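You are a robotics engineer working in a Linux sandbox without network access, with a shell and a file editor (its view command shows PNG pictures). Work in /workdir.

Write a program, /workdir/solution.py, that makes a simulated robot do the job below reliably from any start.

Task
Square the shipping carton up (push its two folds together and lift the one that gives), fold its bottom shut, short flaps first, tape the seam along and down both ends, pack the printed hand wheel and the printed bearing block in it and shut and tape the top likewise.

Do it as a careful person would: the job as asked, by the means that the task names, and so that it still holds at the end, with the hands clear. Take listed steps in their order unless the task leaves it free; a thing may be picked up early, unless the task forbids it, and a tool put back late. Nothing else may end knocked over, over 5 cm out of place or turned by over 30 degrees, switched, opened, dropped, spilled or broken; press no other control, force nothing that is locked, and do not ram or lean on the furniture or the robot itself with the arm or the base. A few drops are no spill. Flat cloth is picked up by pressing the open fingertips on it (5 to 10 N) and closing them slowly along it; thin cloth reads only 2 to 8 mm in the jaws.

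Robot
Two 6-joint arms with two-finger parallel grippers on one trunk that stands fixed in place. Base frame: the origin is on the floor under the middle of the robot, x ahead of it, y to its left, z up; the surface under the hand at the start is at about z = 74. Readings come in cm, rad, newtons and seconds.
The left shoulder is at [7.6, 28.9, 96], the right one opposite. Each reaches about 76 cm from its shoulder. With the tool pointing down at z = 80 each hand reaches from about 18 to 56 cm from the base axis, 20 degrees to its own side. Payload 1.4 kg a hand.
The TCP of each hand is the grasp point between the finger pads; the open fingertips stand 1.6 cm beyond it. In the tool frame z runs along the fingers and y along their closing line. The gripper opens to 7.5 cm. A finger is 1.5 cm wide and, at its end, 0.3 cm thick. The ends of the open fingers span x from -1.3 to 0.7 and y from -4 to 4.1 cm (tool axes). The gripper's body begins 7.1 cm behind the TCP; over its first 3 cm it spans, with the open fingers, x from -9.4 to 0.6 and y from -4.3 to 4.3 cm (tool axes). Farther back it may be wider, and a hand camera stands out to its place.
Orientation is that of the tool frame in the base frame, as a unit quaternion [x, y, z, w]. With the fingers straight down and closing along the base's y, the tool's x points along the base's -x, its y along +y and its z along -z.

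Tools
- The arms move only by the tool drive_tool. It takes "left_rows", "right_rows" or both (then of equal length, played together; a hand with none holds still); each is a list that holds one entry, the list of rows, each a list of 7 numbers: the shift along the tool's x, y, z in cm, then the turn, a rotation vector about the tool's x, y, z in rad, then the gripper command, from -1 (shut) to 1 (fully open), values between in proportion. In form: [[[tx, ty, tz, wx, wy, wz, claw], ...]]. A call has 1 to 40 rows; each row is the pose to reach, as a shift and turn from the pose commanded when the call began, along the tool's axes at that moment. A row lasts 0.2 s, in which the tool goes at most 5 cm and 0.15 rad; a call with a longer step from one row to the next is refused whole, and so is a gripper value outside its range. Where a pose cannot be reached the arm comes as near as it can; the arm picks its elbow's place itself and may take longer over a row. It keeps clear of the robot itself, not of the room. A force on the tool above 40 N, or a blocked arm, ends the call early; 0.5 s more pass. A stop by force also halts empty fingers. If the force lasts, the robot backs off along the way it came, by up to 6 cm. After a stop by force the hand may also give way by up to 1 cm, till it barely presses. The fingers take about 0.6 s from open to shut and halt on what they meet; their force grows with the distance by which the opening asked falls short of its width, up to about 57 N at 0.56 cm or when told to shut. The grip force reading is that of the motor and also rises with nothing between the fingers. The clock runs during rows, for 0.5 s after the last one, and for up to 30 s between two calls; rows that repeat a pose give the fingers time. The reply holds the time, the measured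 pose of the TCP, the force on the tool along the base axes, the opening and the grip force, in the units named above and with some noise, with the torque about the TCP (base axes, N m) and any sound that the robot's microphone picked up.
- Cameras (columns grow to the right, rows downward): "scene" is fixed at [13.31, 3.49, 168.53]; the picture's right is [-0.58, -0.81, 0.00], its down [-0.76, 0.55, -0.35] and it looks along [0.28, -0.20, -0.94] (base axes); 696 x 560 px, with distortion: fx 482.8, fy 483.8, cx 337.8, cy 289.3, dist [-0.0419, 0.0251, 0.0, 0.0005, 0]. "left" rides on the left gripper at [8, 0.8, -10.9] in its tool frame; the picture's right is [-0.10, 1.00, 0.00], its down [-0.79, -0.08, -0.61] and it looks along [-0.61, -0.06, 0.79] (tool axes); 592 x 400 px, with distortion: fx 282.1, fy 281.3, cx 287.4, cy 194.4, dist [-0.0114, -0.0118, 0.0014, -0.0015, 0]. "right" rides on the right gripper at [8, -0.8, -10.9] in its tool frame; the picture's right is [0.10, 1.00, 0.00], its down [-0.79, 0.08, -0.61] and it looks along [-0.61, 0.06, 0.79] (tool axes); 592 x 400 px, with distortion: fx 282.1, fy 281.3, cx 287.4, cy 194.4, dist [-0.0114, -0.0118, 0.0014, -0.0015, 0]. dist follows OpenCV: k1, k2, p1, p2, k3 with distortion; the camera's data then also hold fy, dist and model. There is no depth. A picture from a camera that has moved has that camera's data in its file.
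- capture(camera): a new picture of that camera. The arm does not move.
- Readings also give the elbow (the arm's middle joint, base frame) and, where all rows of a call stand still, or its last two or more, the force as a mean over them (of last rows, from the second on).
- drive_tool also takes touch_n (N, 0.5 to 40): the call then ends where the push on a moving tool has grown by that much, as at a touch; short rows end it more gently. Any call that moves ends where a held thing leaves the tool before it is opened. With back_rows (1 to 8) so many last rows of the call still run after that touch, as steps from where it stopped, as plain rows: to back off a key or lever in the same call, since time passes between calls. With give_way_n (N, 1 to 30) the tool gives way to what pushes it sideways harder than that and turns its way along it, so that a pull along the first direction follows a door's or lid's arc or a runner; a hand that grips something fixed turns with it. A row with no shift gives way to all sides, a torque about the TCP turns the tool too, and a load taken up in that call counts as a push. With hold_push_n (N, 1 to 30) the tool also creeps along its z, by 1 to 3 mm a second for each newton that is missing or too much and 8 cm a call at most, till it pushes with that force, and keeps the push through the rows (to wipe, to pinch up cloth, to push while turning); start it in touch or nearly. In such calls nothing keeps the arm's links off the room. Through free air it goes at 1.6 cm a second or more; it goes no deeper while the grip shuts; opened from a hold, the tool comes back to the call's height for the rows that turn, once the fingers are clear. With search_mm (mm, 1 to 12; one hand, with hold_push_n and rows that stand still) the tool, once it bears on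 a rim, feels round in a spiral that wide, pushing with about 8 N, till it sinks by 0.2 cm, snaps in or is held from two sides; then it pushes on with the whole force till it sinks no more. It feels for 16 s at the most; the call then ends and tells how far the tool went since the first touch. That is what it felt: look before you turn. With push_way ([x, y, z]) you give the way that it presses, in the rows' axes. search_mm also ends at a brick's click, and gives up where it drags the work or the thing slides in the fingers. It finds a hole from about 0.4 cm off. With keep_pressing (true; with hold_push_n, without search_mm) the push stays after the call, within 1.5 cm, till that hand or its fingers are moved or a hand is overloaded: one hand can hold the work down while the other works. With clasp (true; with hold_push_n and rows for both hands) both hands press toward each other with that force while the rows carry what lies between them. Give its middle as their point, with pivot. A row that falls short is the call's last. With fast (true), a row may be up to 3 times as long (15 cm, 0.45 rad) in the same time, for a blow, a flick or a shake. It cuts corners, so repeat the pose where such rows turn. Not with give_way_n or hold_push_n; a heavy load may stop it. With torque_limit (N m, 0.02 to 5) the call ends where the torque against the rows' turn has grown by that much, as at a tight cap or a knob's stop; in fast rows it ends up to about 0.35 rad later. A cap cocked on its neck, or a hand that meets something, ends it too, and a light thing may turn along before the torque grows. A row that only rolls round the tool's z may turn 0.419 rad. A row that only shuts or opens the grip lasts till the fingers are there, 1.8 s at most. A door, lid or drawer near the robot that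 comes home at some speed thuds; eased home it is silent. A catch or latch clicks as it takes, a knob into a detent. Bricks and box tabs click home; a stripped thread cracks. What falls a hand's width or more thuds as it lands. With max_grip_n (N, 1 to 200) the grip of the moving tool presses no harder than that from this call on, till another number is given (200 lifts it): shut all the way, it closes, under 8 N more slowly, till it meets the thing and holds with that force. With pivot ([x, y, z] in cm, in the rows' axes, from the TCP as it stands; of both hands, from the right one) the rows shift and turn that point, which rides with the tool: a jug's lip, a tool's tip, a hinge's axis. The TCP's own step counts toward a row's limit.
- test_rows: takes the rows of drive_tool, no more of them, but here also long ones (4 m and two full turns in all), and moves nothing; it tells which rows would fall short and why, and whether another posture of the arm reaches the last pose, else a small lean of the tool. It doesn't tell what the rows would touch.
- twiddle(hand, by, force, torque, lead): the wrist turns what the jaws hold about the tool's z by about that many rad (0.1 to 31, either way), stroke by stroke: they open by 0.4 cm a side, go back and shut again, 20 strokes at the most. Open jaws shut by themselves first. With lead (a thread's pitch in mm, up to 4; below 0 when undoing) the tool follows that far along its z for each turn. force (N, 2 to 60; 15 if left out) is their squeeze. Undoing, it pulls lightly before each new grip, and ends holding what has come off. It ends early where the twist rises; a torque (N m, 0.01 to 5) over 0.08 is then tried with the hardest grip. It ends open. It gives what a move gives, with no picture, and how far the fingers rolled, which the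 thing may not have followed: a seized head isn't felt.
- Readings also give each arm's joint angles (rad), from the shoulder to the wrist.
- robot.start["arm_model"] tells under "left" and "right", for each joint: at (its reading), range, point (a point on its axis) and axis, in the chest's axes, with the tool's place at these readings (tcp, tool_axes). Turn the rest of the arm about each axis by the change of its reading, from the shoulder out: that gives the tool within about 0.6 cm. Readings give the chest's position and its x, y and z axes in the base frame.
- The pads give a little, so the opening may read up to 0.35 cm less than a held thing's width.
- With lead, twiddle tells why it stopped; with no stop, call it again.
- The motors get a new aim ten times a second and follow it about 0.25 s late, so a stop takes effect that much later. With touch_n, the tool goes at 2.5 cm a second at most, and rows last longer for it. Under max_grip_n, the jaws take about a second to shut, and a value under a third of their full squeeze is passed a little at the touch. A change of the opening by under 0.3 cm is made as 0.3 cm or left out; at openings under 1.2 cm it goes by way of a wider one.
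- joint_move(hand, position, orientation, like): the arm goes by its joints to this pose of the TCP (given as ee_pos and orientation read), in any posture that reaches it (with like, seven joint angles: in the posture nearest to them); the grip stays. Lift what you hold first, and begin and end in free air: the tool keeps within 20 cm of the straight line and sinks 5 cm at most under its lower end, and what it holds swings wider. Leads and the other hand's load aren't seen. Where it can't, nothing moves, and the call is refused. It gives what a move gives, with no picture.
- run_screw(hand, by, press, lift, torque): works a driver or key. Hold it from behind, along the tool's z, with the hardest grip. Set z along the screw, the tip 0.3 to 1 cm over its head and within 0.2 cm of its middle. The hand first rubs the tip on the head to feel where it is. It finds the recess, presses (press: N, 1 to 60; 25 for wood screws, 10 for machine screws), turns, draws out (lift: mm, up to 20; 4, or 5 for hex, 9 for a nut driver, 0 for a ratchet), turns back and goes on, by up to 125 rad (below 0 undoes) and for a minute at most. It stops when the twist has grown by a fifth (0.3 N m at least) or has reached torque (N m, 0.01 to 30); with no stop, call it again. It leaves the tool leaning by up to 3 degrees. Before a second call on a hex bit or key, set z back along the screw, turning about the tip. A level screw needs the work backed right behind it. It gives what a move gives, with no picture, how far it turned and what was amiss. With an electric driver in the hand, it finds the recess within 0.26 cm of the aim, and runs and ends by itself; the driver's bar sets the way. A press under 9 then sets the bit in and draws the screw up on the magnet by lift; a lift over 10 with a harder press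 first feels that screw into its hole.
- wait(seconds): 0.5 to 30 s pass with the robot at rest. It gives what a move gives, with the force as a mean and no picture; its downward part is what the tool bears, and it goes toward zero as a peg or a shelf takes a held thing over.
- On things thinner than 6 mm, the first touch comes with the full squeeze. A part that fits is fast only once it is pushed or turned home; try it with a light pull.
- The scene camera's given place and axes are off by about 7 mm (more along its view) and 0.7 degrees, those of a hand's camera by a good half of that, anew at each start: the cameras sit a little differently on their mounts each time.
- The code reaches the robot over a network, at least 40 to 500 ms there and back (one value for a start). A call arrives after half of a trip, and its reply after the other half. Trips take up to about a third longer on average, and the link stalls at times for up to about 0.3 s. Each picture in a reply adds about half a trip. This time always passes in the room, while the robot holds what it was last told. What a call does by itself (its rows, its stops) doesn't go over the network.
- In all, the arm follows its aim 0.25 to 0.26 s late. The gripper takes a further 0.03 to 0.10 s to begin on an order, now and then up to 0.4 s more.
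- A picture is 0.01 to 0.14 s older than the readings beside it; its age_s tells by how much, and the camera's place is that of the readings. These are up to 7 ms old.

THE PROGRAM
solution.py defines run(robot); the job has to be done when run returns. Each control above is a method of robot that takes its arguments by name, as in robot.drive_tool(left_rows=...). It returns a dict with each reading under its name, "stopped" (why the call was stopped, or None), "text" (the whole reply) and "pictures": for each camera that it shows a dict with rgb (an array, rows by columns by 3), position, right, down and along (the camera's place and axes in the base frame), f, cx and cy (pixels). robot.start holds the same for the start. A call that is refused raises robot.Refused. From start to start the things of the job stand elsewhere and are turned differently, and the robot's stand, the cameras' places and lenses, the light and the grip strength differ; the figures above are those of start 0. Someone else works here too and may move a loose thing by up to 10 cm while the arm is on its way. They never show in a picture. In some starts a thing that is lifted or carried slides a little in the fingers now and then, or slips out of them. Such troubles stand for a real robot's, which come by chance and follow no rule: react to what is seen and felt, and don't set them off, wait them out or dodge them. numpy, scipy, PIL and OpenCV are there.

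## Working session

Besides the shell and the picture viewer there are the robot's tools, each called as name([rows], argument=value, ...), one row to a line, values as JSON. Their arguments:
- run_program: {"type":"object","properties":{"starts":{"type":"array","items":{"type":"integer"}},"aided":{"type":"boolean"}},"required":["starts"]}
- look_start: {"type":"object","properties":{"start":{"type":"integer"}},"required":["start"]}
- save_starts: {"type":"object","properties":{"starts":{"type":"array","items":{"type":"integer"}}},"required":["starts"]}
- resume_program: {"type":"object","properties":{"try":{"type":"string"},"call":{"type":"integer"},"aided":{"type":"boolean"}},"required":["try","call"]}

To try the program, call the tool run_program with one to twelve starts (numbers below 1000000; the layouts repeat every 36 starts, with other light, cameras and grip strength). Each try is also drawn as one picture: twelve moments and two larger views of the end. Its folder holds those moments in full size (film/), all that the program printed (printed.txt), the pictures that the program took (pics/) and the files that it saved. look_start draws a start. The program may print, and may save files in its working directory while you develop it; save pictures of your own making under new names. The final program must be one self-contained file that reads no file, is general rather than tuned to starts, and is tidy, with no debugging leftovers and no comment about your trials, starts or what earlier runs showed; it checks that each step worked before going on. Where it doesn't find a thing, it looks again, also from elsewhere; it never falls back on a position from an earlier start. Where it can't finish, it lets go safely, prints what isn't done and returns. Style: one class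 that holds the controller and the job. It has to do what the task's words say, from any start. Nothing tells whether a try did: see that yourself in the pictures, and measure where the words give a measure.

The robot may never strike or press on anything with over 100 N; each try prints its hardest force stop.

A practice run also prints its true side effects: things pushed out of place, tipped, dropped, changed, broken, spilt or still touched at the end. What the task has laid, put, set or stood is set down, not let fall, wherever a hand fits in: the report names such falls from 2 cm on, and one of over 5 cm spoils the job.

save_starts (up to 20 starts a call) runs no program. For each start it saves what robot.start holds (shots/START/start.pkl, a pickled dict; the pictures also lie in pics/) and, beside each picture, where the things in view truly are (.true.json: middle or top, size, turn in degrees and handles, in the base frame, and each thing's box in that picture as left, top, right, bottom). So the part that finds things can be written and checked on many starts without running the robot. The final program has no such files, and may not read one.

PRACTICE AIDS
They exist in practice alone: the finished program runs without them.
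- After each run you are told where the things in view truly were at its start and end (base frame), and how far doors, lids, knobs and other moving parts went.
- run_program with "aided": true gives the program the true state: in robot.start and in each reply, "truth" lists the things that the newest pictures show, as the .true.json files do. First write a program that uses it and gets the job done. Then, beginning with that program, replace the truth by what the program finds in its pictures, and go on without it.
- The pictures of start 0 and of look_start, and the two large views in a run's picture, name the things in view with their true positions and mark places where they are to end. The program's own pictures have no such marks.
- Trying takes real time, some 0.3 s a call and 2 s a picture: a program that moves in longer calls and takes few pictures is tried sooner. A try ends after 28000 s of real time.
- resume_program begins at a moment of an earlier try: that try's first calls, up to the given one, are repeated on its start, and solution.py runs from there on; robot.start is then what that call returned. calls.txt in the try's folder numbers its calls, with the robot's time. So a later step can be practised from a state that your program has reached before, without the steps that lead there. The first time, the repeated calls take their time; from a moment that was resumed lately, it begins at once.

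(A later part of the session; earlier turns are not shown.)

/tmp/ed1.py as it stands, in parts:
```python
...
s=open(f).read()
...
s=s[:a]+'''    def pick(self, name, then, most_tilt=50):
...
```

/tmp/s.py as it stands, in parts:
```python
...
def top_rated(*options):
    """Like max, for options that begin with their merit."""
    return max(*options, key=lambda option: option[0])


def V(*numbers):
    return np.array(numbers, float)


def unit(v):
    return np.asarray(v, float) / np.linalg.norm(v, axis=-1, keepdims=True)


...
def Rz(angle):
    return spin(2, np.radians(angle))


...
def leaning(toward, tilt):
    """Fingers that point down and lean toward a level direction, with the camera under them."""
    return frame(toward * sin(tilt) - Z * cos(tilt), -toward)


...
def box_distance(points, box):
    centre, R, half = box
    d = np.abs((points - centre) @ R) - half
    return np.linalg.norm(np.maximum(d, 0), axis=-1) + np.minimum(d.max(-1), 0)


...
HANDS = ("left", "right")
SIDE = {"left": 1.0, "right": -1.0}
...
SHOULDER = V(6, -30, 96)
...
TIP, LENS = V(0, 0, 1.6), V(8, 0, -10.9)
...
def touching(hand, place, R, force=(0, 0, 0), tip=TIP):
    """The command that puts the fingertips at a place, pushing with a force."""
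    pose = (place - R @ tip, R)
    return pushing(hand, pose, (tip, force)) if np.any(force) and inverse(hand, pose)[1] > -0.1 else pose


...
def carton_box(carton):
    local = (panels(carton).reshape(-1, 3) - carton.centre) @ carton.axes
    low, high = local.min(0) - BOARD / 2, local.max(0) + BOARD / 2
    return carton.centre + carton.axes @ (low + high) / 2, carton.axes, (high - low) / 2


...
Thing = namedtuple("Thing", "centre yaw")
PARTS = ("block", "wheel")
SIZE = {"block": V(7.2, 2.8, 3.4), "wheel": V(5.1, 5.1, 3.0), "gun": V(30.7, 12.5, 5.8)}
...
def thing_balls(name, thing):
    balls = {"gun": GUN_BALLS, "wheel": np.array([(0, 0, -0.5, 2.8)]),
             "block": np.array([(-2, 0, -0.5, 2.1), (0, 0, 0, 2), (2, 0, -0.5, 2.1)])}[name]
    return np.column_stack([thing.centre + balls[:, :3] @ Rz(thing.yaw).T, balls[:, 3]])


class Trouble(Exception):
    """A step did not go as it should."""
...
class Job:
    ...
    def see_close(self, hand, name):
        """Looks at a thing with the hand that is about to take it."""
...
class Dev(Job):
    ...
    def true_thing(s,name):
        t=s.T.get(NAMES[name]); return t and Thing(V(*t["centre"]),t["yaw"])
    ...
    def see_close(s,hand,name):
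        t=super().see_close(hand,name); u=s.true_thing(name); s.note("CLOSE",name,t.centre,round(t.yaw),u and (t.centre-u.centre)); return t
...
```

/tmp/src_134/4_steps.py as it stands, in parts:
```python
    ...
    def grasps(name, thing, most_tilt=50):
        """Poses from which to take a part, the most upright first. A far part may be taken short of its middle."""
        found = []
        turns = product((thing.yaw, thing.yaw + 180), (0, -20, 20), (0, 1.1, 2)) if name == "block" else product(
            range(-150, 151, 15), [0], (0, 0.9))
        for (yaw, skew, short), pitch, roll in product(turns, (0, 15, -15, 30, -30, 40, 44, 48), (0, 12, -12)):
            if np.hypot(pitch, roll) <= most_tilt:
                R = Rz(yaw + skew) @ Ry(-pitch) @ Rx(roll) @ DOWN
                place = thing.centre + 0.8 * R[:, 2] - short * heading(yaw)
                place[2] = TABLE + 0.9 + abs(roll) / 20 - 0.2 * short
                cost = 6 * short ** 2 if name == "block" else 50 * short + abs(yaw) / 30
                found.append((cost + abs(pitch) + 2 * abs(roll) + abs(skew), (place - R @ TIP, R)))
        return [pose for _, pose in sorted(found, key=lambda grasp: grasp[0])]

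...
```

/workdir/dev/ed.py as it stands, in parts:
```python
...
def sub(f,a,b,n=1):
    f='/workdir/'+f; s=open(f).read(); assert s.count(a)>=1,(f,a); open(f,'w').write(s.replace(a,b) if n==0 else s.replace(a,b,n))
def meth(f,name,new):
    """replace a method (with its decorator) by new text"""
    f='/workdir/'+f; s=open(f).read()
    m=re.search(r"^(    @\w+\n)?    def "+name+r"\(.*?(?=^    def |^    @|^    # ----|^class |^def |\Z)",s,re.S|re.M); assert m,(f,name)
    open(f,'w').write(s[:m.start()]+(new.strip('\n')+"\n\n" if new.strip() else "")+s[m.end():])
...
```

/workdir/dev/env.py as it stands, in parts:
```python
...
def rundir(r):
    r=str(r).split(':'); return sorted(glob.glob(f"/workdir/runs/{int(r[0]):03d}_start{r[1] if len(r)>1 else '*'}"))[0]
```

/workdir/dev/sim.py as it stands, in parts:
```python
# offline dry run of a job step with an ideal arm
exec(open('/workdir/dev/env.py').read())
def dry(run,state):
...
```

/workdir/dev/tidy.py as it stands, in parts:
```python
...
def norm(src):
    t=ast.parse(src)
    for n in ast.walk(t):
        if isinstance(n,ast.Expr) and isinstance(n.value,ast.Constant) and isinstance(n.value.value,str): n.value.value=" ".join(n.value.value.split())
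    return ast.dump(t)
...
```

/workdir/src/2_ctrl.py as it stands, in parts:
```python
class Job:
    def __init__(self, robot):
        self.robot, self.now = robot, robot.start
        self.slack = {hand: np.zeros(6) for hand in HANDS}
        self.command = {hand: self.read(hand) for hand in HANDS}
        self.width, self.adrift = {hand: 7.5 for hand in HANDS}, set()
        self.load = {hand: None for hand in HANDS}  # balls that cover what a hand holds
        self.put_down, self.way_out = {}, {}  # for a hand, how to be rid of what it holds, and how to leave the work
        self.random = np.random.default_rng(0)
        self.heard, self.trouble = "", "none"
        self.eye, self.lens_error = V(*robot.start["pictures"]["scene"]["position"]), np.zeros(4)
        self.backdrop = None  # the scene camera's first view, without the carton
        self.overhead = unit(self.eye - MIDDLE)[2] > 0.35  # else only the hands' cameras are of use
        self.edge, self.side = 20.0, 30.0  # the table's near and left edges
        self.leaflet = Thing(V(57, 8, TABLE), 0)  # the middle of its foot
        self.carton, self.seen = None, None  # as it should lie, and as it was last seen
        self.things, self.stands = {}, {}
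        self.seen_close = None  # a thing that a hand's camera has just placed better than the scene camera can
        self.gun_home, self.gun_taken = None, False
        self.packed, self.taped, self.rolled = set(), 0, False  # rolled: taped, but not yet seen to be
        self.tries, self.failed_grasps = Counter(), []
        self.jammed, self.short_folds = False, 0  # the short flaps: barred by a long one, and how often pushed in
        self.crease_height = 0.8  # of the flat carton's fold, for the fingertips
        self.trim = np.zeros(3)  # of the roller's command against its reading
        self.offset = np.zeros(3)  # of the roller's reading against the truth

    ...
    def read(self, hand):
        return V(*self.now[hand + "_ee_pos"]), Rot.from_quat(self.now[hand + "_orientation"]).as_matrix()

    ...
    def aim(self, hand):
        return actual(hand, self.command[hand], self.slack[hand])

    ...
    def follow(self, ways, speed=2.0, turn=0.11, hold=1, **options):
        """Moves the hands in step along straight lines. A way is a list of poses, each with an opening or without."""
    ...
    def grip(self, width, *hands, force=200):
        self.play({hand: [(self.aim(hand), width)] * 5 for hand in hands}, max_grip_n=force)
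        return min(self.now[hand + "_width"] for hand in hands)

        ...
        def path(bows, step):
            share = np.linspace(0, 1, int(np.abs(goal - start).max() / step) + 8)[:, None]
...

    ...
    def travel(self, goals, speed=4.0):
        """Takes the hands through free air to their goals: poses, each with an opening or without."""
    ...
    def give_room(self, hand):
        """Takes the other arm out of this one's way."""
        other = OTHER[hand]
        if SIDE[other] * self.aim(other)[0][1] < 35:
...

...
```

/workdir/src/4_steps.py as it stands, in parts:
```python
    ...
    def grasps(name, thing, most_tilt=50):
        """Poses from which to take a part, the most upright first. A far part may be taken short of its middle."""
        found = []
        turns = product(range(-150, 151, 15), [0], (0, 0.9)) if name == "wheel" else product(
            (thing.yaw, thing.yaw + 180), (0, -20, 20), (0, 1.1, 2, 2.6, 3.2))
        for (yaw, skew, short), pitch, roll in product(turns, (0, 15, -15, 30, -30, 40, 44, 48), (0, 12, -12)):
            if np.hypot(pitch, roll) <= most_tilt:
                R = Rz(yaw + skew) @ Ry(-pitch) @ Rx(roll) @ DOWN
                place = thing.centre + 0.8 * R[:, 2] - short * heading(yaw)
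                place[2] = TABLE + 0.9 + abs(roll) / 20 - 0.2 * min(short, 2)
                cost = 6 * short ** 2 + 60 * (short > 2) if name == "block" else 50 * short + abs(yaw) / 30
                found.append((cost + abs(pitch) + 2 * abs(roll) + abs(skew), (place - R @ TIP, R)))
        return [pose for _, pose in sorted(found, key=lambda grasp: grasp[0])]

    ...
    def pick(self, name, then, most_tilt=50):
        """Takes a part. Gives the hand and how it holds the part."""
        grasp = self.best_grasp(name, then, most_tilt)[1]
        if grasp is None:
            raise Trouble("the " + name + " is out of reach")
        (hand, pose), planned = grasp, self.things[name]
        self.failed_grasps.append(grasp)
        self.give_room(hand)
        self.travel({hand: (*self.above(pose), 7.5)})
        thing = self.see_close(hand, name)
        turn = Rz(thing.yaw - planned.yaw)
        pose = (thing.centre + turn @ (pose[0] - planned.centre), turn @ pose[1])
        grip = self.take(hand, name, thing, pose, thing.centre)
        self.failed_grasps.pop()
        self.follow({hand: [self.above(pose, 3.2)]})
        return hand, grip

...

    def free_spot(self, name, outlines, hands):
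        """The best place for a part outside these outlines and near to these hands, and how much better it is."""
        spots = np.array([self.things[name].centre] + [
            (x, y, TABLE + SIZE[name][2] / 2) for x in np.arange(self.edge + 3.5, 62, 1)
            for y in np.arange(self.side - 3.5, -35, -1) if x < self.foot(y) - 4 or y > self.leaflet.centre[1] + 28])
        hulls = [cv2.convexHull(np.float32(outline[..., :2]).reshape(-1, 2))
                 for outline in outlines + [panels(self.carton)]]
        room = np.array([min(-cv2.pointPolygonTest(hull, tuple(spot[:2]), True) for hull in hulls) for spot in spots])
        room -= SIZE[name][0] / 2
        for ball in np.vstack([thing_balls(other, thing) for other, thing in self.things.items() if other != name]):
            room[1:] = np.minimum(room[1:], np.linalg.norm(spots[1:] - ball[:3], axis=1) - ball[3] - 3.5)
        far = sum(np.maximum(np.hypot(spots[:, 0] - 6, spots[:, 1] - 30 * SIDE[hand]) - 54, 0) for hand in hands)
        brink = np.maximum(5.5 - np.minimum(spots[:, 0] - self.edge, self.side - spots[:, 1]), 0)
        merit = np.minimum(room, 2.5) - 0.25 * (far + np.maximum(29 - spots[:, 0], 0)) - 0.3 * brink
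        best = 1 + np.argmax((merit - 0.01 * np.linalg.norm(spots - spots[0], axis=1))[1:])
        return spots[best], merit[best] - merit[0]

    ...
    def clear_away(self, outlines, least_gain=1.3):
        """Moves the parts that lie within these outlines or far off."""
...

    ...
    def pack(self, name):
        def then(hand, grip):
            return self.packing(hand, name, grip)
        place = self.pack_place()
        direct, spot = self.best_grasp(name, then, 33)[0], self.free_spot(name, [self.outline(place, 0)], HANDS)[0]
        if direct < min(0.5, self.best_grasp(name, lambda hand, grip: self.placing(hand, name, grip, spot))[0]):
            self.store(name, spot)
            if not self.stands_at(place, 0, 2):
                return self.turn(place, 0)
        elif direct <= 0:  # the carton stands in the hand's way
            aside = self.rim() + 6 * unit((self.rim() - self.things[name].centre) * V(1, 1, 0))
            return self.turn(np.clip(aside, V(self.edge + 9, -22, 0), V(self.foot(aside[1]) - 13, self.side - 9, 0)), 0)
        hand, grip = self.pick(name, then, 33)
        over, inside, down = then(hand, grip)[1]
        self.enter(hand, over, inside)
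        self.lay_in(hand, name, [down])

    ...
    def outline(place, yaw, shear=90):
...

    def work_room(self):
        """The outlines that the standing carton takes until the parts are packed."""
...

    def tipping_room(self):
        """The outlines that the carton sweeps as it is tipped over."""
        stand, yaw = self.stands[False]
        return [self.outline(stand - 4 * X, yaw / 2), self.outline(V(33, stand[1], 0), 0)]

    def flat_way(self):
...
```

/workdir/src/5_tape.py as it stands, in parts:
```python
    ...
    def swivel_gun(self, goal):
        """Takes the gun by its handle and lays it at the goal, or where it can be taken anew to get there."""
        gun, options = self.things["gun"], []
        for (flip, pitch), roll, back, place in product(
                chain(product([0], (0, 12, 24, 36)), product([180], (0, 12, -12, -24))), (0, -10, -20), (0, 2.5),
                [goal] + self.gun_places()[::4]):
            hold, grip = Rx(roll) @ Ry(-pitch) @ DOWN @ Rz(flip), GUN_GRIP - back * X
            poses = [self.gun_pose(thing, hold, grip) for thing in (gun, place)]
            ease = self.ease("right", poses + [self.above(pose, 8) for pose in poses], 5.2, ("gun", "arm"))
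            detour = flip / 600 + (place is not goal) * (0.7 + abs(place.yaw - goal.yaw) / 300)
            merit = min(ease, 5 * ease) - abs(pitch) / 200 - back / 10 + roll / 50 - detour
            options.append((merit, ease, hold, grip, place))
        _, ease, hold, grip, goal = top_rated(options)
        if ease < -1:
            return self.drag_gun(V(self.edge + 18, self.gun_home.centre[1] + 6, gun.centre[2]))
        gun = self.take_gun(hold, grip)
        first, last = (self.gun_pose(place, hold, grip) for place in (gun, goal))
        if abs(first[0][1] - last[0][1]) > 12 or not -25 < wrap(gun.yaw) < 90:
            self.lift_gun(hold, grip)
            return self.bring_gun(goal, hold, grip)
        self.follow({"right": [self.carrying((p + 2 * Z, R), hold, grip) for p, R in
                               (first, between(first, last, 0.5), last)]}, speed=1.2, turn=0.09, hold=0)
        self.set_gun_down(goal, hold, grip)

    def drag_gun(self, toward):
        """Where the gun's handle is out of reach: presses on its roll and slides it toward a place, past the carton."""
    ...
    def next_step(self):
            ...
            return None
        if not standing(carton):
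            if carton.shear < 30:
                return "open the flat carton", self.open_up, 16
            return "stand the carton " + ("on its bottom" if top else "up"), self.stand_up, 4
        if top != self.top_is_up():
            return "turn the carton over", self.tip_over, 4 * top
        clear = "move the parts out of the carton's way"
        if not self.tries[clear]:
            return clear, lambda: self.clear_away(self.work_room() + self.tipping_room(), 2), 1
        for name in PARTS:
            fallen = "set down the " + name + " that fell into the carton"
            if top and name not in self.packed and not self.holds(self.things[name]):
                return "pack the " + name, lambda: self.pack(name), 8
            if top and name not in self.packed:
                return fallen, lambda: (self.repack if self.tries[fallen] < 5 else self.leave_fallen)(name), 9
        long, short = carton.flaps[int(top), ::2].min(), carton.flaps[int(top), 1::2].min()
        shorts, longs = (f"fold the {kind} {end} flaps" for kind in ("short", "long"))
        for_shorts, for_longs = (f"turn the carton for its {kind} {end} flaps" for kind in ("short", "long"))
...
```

View /tmp/a.png

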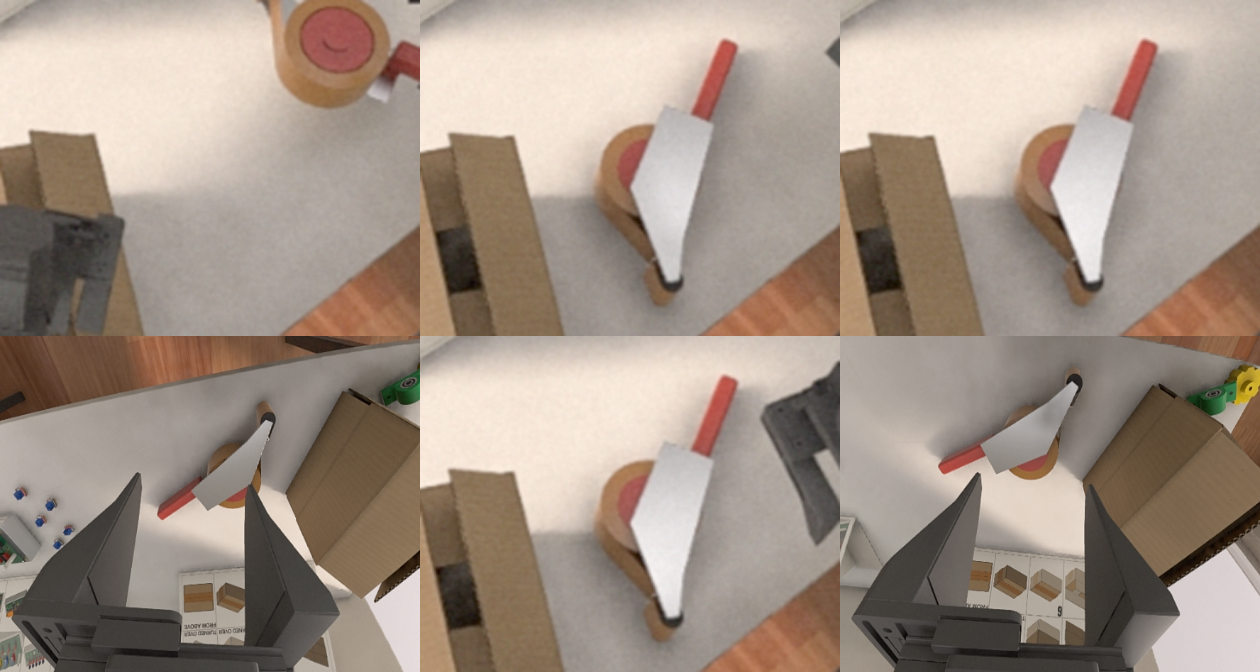

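```bash
cd /workdir && cat > /tmp/e.py <<'E'
import sys; sys.path.insert(0,'/workdir/dev')
from ed import *
f='src/4_steps.py'
sub(f,'''        turns = product(range(-150, 151, 15), [0], (0, 0.9)) if name == "wheel" else product(
            (thing.yaw, thing.yaw + 180), (0, -20, 20), (0, 1.1, 2, 2.6, 3.2))
''','''        turns = product((thing.yaw, thing.yaw + 180), (0, -20, 20), (0, 1.1, 2)) if name == "block" else product(
            range(-150, 151, 15), [0], (0, 0.9))
''')
sub(f,'0.2 * min(short, 2)','0.2 * short')
sub(f,'6 * short ** 2 + 60 * (short > 2) if','6 * short ** 2 if')
sub(f,'''        if grasp is None:
            raise Trouble("the " + name + " is out of reach")
''','''        if grasp is None:
            self.drag(name, HANDS, self.free_spot(name, [], HANDS)[0], 8)
            raise Trouble("the " + name + " was out of reach")
''')
sub(f,'''    def free_spot(self''','''    def drag(self, name, hands, toward, length):
        """Presses on a thing that the fingers can't get round, and slides it toward a place, past all the others."""
        thing = self.things[name]
        balls = thing_balls(name, thing)
        top = (balls[0, :3] if name == "gun" else thing.centre) + SIZE[name][2] / 2 * Z
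        others = np.vstack([thing_balls(*other) for other in self.things.items() if other[0] != name] + [np.zeros(4)])

        def merit(way):
            swept = balls[:, :3] + length * V(0.4, 0.7, 1)[:, None, None] * way
            gaps = (np.linalg.norm(swept[..., None, :] - others[:, :3], axis=-1) - others[:, 3]).min(-1)
            room = (np.minimum(box_distance(swept, carton_box(self.carton)), gaps) - balls[:, 3]).min()
            return min(room / 2, 1) - np.linalg.norm(thing.centre + length * way - toward) / length

        def presses(way, hand, tilt, roll):
            R = leaning(unit((top - SHOULDER * V(1, -SIDE[hand], 1)) * V(1, 1, 0)), tilt) @ Rz(roll)
            pull = 3 * way - 5 * Z
            stops = [(-5 * unit(R[:, 2] - Z), 0 * Z), (0.8 * Z, 0 * Z), (-0.3 * Z, -5 * Z), (way - 0.3 * Z, pull),
                     (length * way - 0.3 * Z, pull), (length * way + 0.3 * Z, 0 * Z), (length * way + 3 * Z, 0 * Z)]
            poses = [touching(hand, top + shift, R, force) for shift, force in stops]
            ease = self.ease(hand, poses, 0, (name, "arm"))
            return min(ease, 5 * ease) + merit(way) - tilt / 300, ease, hand, poses
        ways = sorted(map(heading, range(0, 360, 15)), key=merit)[-6:]
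        leans = [*product((15, 28, 40, 50, 56), [0]), *product((60, 68), (90, -90))]
        _, ease, hand, poses = top_rated(presses(way, hand, *lean) for way, hand, lean in product(ways, hands, leans))
        if ease < 0:
            raise Trouble("the " + name + " is out of reach")
        self.give_room(hand)
        self.travel({hand: (*poses[0], 6)})
        shift = self.see_close(hand, name).centre - thing.centre
        del self.things[name]
        self.grip(0, hand)
        self.follow({hand: [(p + shift, R) for p, R in poses[1:-2]]}, speed=1, hold=2)
        self.follow({hand: [(p + shift, R) for p, R in poses[-2:]]}, speed=1.2, hold=0)

    def free_spot(self''')
sub(f,'''        elif direct <= 0:  # the carton stands in the hand's way
''','''        elif direct <= 0 and box_distance(self.things[name].centre, carton_box(self.carton)) < 9:  # no room for a hand
''')
sub(f,'''    def tipping_room(self):
        """The outlines that the carton sweeps as it is tipped over."""
        stand, yaw = self.stands[False]
        return [self.outline(stand - 4 * X, yaw / 2), self.outline(V(33, stand[1], 0), 0)]
''','''    def make_room_to_tip(self):
        """Once the carton stands there is room to lay the parts clear of all that it sweeps as it is tipped over."""
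        stand, yaw = self.stands[False]
        self.clear_away(self.work_room() + [self.outline(stand - 4 * X, yaw / 2), self.outline(V(33, stand[1], 0), 0)], 2)
        self.cleared = True
''')
f='src/5_tape.py'
sub(f,'''        if not self.tries[clear]:
            return clear, lambda: self.clear_away(self.work_room() + self.tipping_room(), 2), 1
''','''        if not self.cleared and self.tries[clear] < 3:
            return clear, self.make_room_to_tip, 3
''')
meth(f,'drag_gun','')
sub(f,'return self.drag_gun(V(self.edge + 18, self.gun_home.centre[1] + 6, gun.centre[2]))','return self.drag("gun", ["right"], V(self.edge + 18, self.gun_home.centre[1] + 6, gun.centre[2]), 12)')
sub('src/2_ctrl.py','''        self.tries, self.failed_grasps = Counter(), []
''','''        self.tries, self.failed_grasps, self.cleared = Counter(), [], False
''')
E
python3 /tmp/e.py && python3 dev/tidy.py; grep -n "def spot\|def drag\|drags" src/*.py | head; cat > dev/x80.py <<'E'
class Stage(Dev):
    """every far part counts as out of reach once, after being pushed a little farther out"""
    def next_step(s):
        step=super().next_step()
        if step and step[0]=="open the flat carton" and not s.tries["staged"]:
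            s.tries["staged"]=1; n=max(PARTS,key=lambda n:s.things[n].centre[0]); s.far=n
            def stage():
                t=s.things[n]; r=min(np.hypot(t.centre[0]-6,t.centre[1]-y) for y in (30,-30))
                s.drag(n,HANDS,t.centre+30*X,float(np.clip(70.5-r,1.5,14)))
            return "stage",stage,1
        return step
    def best_grasp(s,name,then,most_tilt=50):
        if name==s.far and not s.tries["forced"]: s.tries["forced"]=1; print("grasp would be",round(super().best_grasp(name,then,most_tilt)[0],2)); return 0,None
        return super().best_grasp(name,then,most_tilt)
    def drag(s,name,hands,toward,length):
        t=s.things[name]; print("drag",name,t.centre,round(t.yaw),"toward",toward,length,"call",s.robot.n); super().drag(name,hands,toward,length)
        u=s.true_thing(name); print("   now",u and (u.centre,u.yaw),[round(np.degrees(np.arccos(-s.aim(h)[1][2,2]))) for h in HANDS])
E
python3 dev/build.py exp=x80 cls=Stage stop=stand_the_carton; cat > /tmp/t8.py <<'E'
exec(open('/workdir/dev/sim.py').read())
j0=lambda:dry('128:348',int(re.search(r'STEP 1 .* call (\d+)',open(rundir('128:348')+'/log.txt').read())[1]))
for c,yaw in ((V(68.2,-.7,75.7),129),(V(69.9,-.4,75.7),120),(V(71.4,3.9,75.7),39),(V(73.6,3.5,75.7),39),(V(75,3.5,75.7),39)):
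    j=j0(); j.failed_grasps=[]; j.see_close=lambda h,n:j.things[n]; j.settle=lambda h:None
    j.things['block']=Thing(c,yaw); t=time.time(); to=j.free_spot('block',[],HANDS)[0]
    try: j.drag('block',HANDS,to,8); h=list(j.log[-1])[0]; p,R=j.aim(h); print(c,to,h,p+R@TIP,round(np.degrees(np.arccos(-R[2,2]))),time.time()-t)
    except Trouble as e: print(c,e)
E
python3 /tmp/t8.py
```

```text
src/1z_vision.py:252:def spot(view, name, low, high, yaws):
src/4_steps.py:86:    def drag(self, name, hands, toward, length):
src/4_steps.py:329:            drags = [unit(b - a + 1e-6) for a, b in zip(tips, tips[1:])]
src/4_steps.py:331:                     *[(tip + 0.5 * drag, -0.3, 2 * drag - 4 * Z) for tip, drag in zip(tips[1:], drags)],
[68.2 -0.7 75.7] [48.8  1.8 75.7] right [62.5  5.  80.4] 50 0.1638481616973877
[69.9 -0.4 75.7] [48.8  1.8 75.7] right [65.9  6.5 80.4] 56 0.15285825729370117
[71.4  3.9 75.7] the block is out of reach
[73.6  3.5 75.7] the block is out of reach
[75.   3.5 75.7] the block is out of reach
```

```bash
cd /workdir; ls; ls dev | head -100; wc -l src/*; cat /tmp/t8.py
```

```text
__pycache__
dev
log.txt
pics
runs
shots
solution.py
src
start0
base.py
build.py
cp.py
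data.py
devx.py
devx_old.py
dry.py
dry2.py
e1.py
e10.py
e11.py
e12.py
e13.py
e14.py
e15.py
e16.py
e17.py
e18.py
e19.py
e2.py
e20.py
e21.py
e22.py
e23.py
e24.py
e25.py
e26.py
e27.py
e28.py
e29.py
e2b.py
e2c.py
e2d.py
e3.py
e30.py
e31.py
e3b.py
e3c.py
e4.py
e40.py
e41.py
e42.py
e43.py
e44.py
e45.py
e46.py
e47.py
e48.py
e5.py
e50.py
e51.py
e52.py
e53.py
e54.py
e55.py
e56.py
e57.py
e58.py
e59.py
e6.py
e60.py
e61.py
e62.py
e63.py
e64.py
e65.py
e66.py
e67.py
e68.py
e69.py
e7.py
e70.py
e73.py
e74.py
e75.py
e77.py
e8.py
e9.py
ed.py
edges.pkl
edges.py
endv.py
env.py
film.py
last.py
lay.py
lg.py
mk.py
mk.sh
mont.py
old_steps_lean.py
pic.py
s1.py
s2.py
s3.py
s4.py
shifts.pkl
show.sh
sim.py
tc.py
   286 src/1_geo.py
   295 src/1z_vision.py
   271 src/2_ctrl.py
   242 src/3_see.py
   698 src/4_steps.py
   382 src/5_tape.py
  2174 total
exec(open('/workdir/dev/sim.py').read())
j0=lambda:dry('128:348',int(re.search(r'STEP 1 .* call (\d+)',open(rundir('128:348')+'/log.txt').read())[1]))
for c,yaw in ((V(68.2,-.7,75.7),129),(V(69.9,-.4,75.7),120),(V(71.4,3.9,75.7),39),(V(73.6,3.5,75.7),39),(V(75,3.5,75.7),39)):
    j=j0(); j.failed_grasps=[]; j.see_close=lambda h,n:j.things[n]; j.settle=lambda h:None
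    j.things['block']=Thing(c,yaw); t=time.time(); to=j.free_spot('block',[],HANDS)[0]
    try: j.drag('block',HANDS,to,8); h=list(j.log[-1])[0]; p,R=j.aim(h); print(c,to,h,p+R@TIP,round(np.degrees(np.arccos(-R[2,2]))),time.time()-t)
    except Trouble as e: print(c,e)
```

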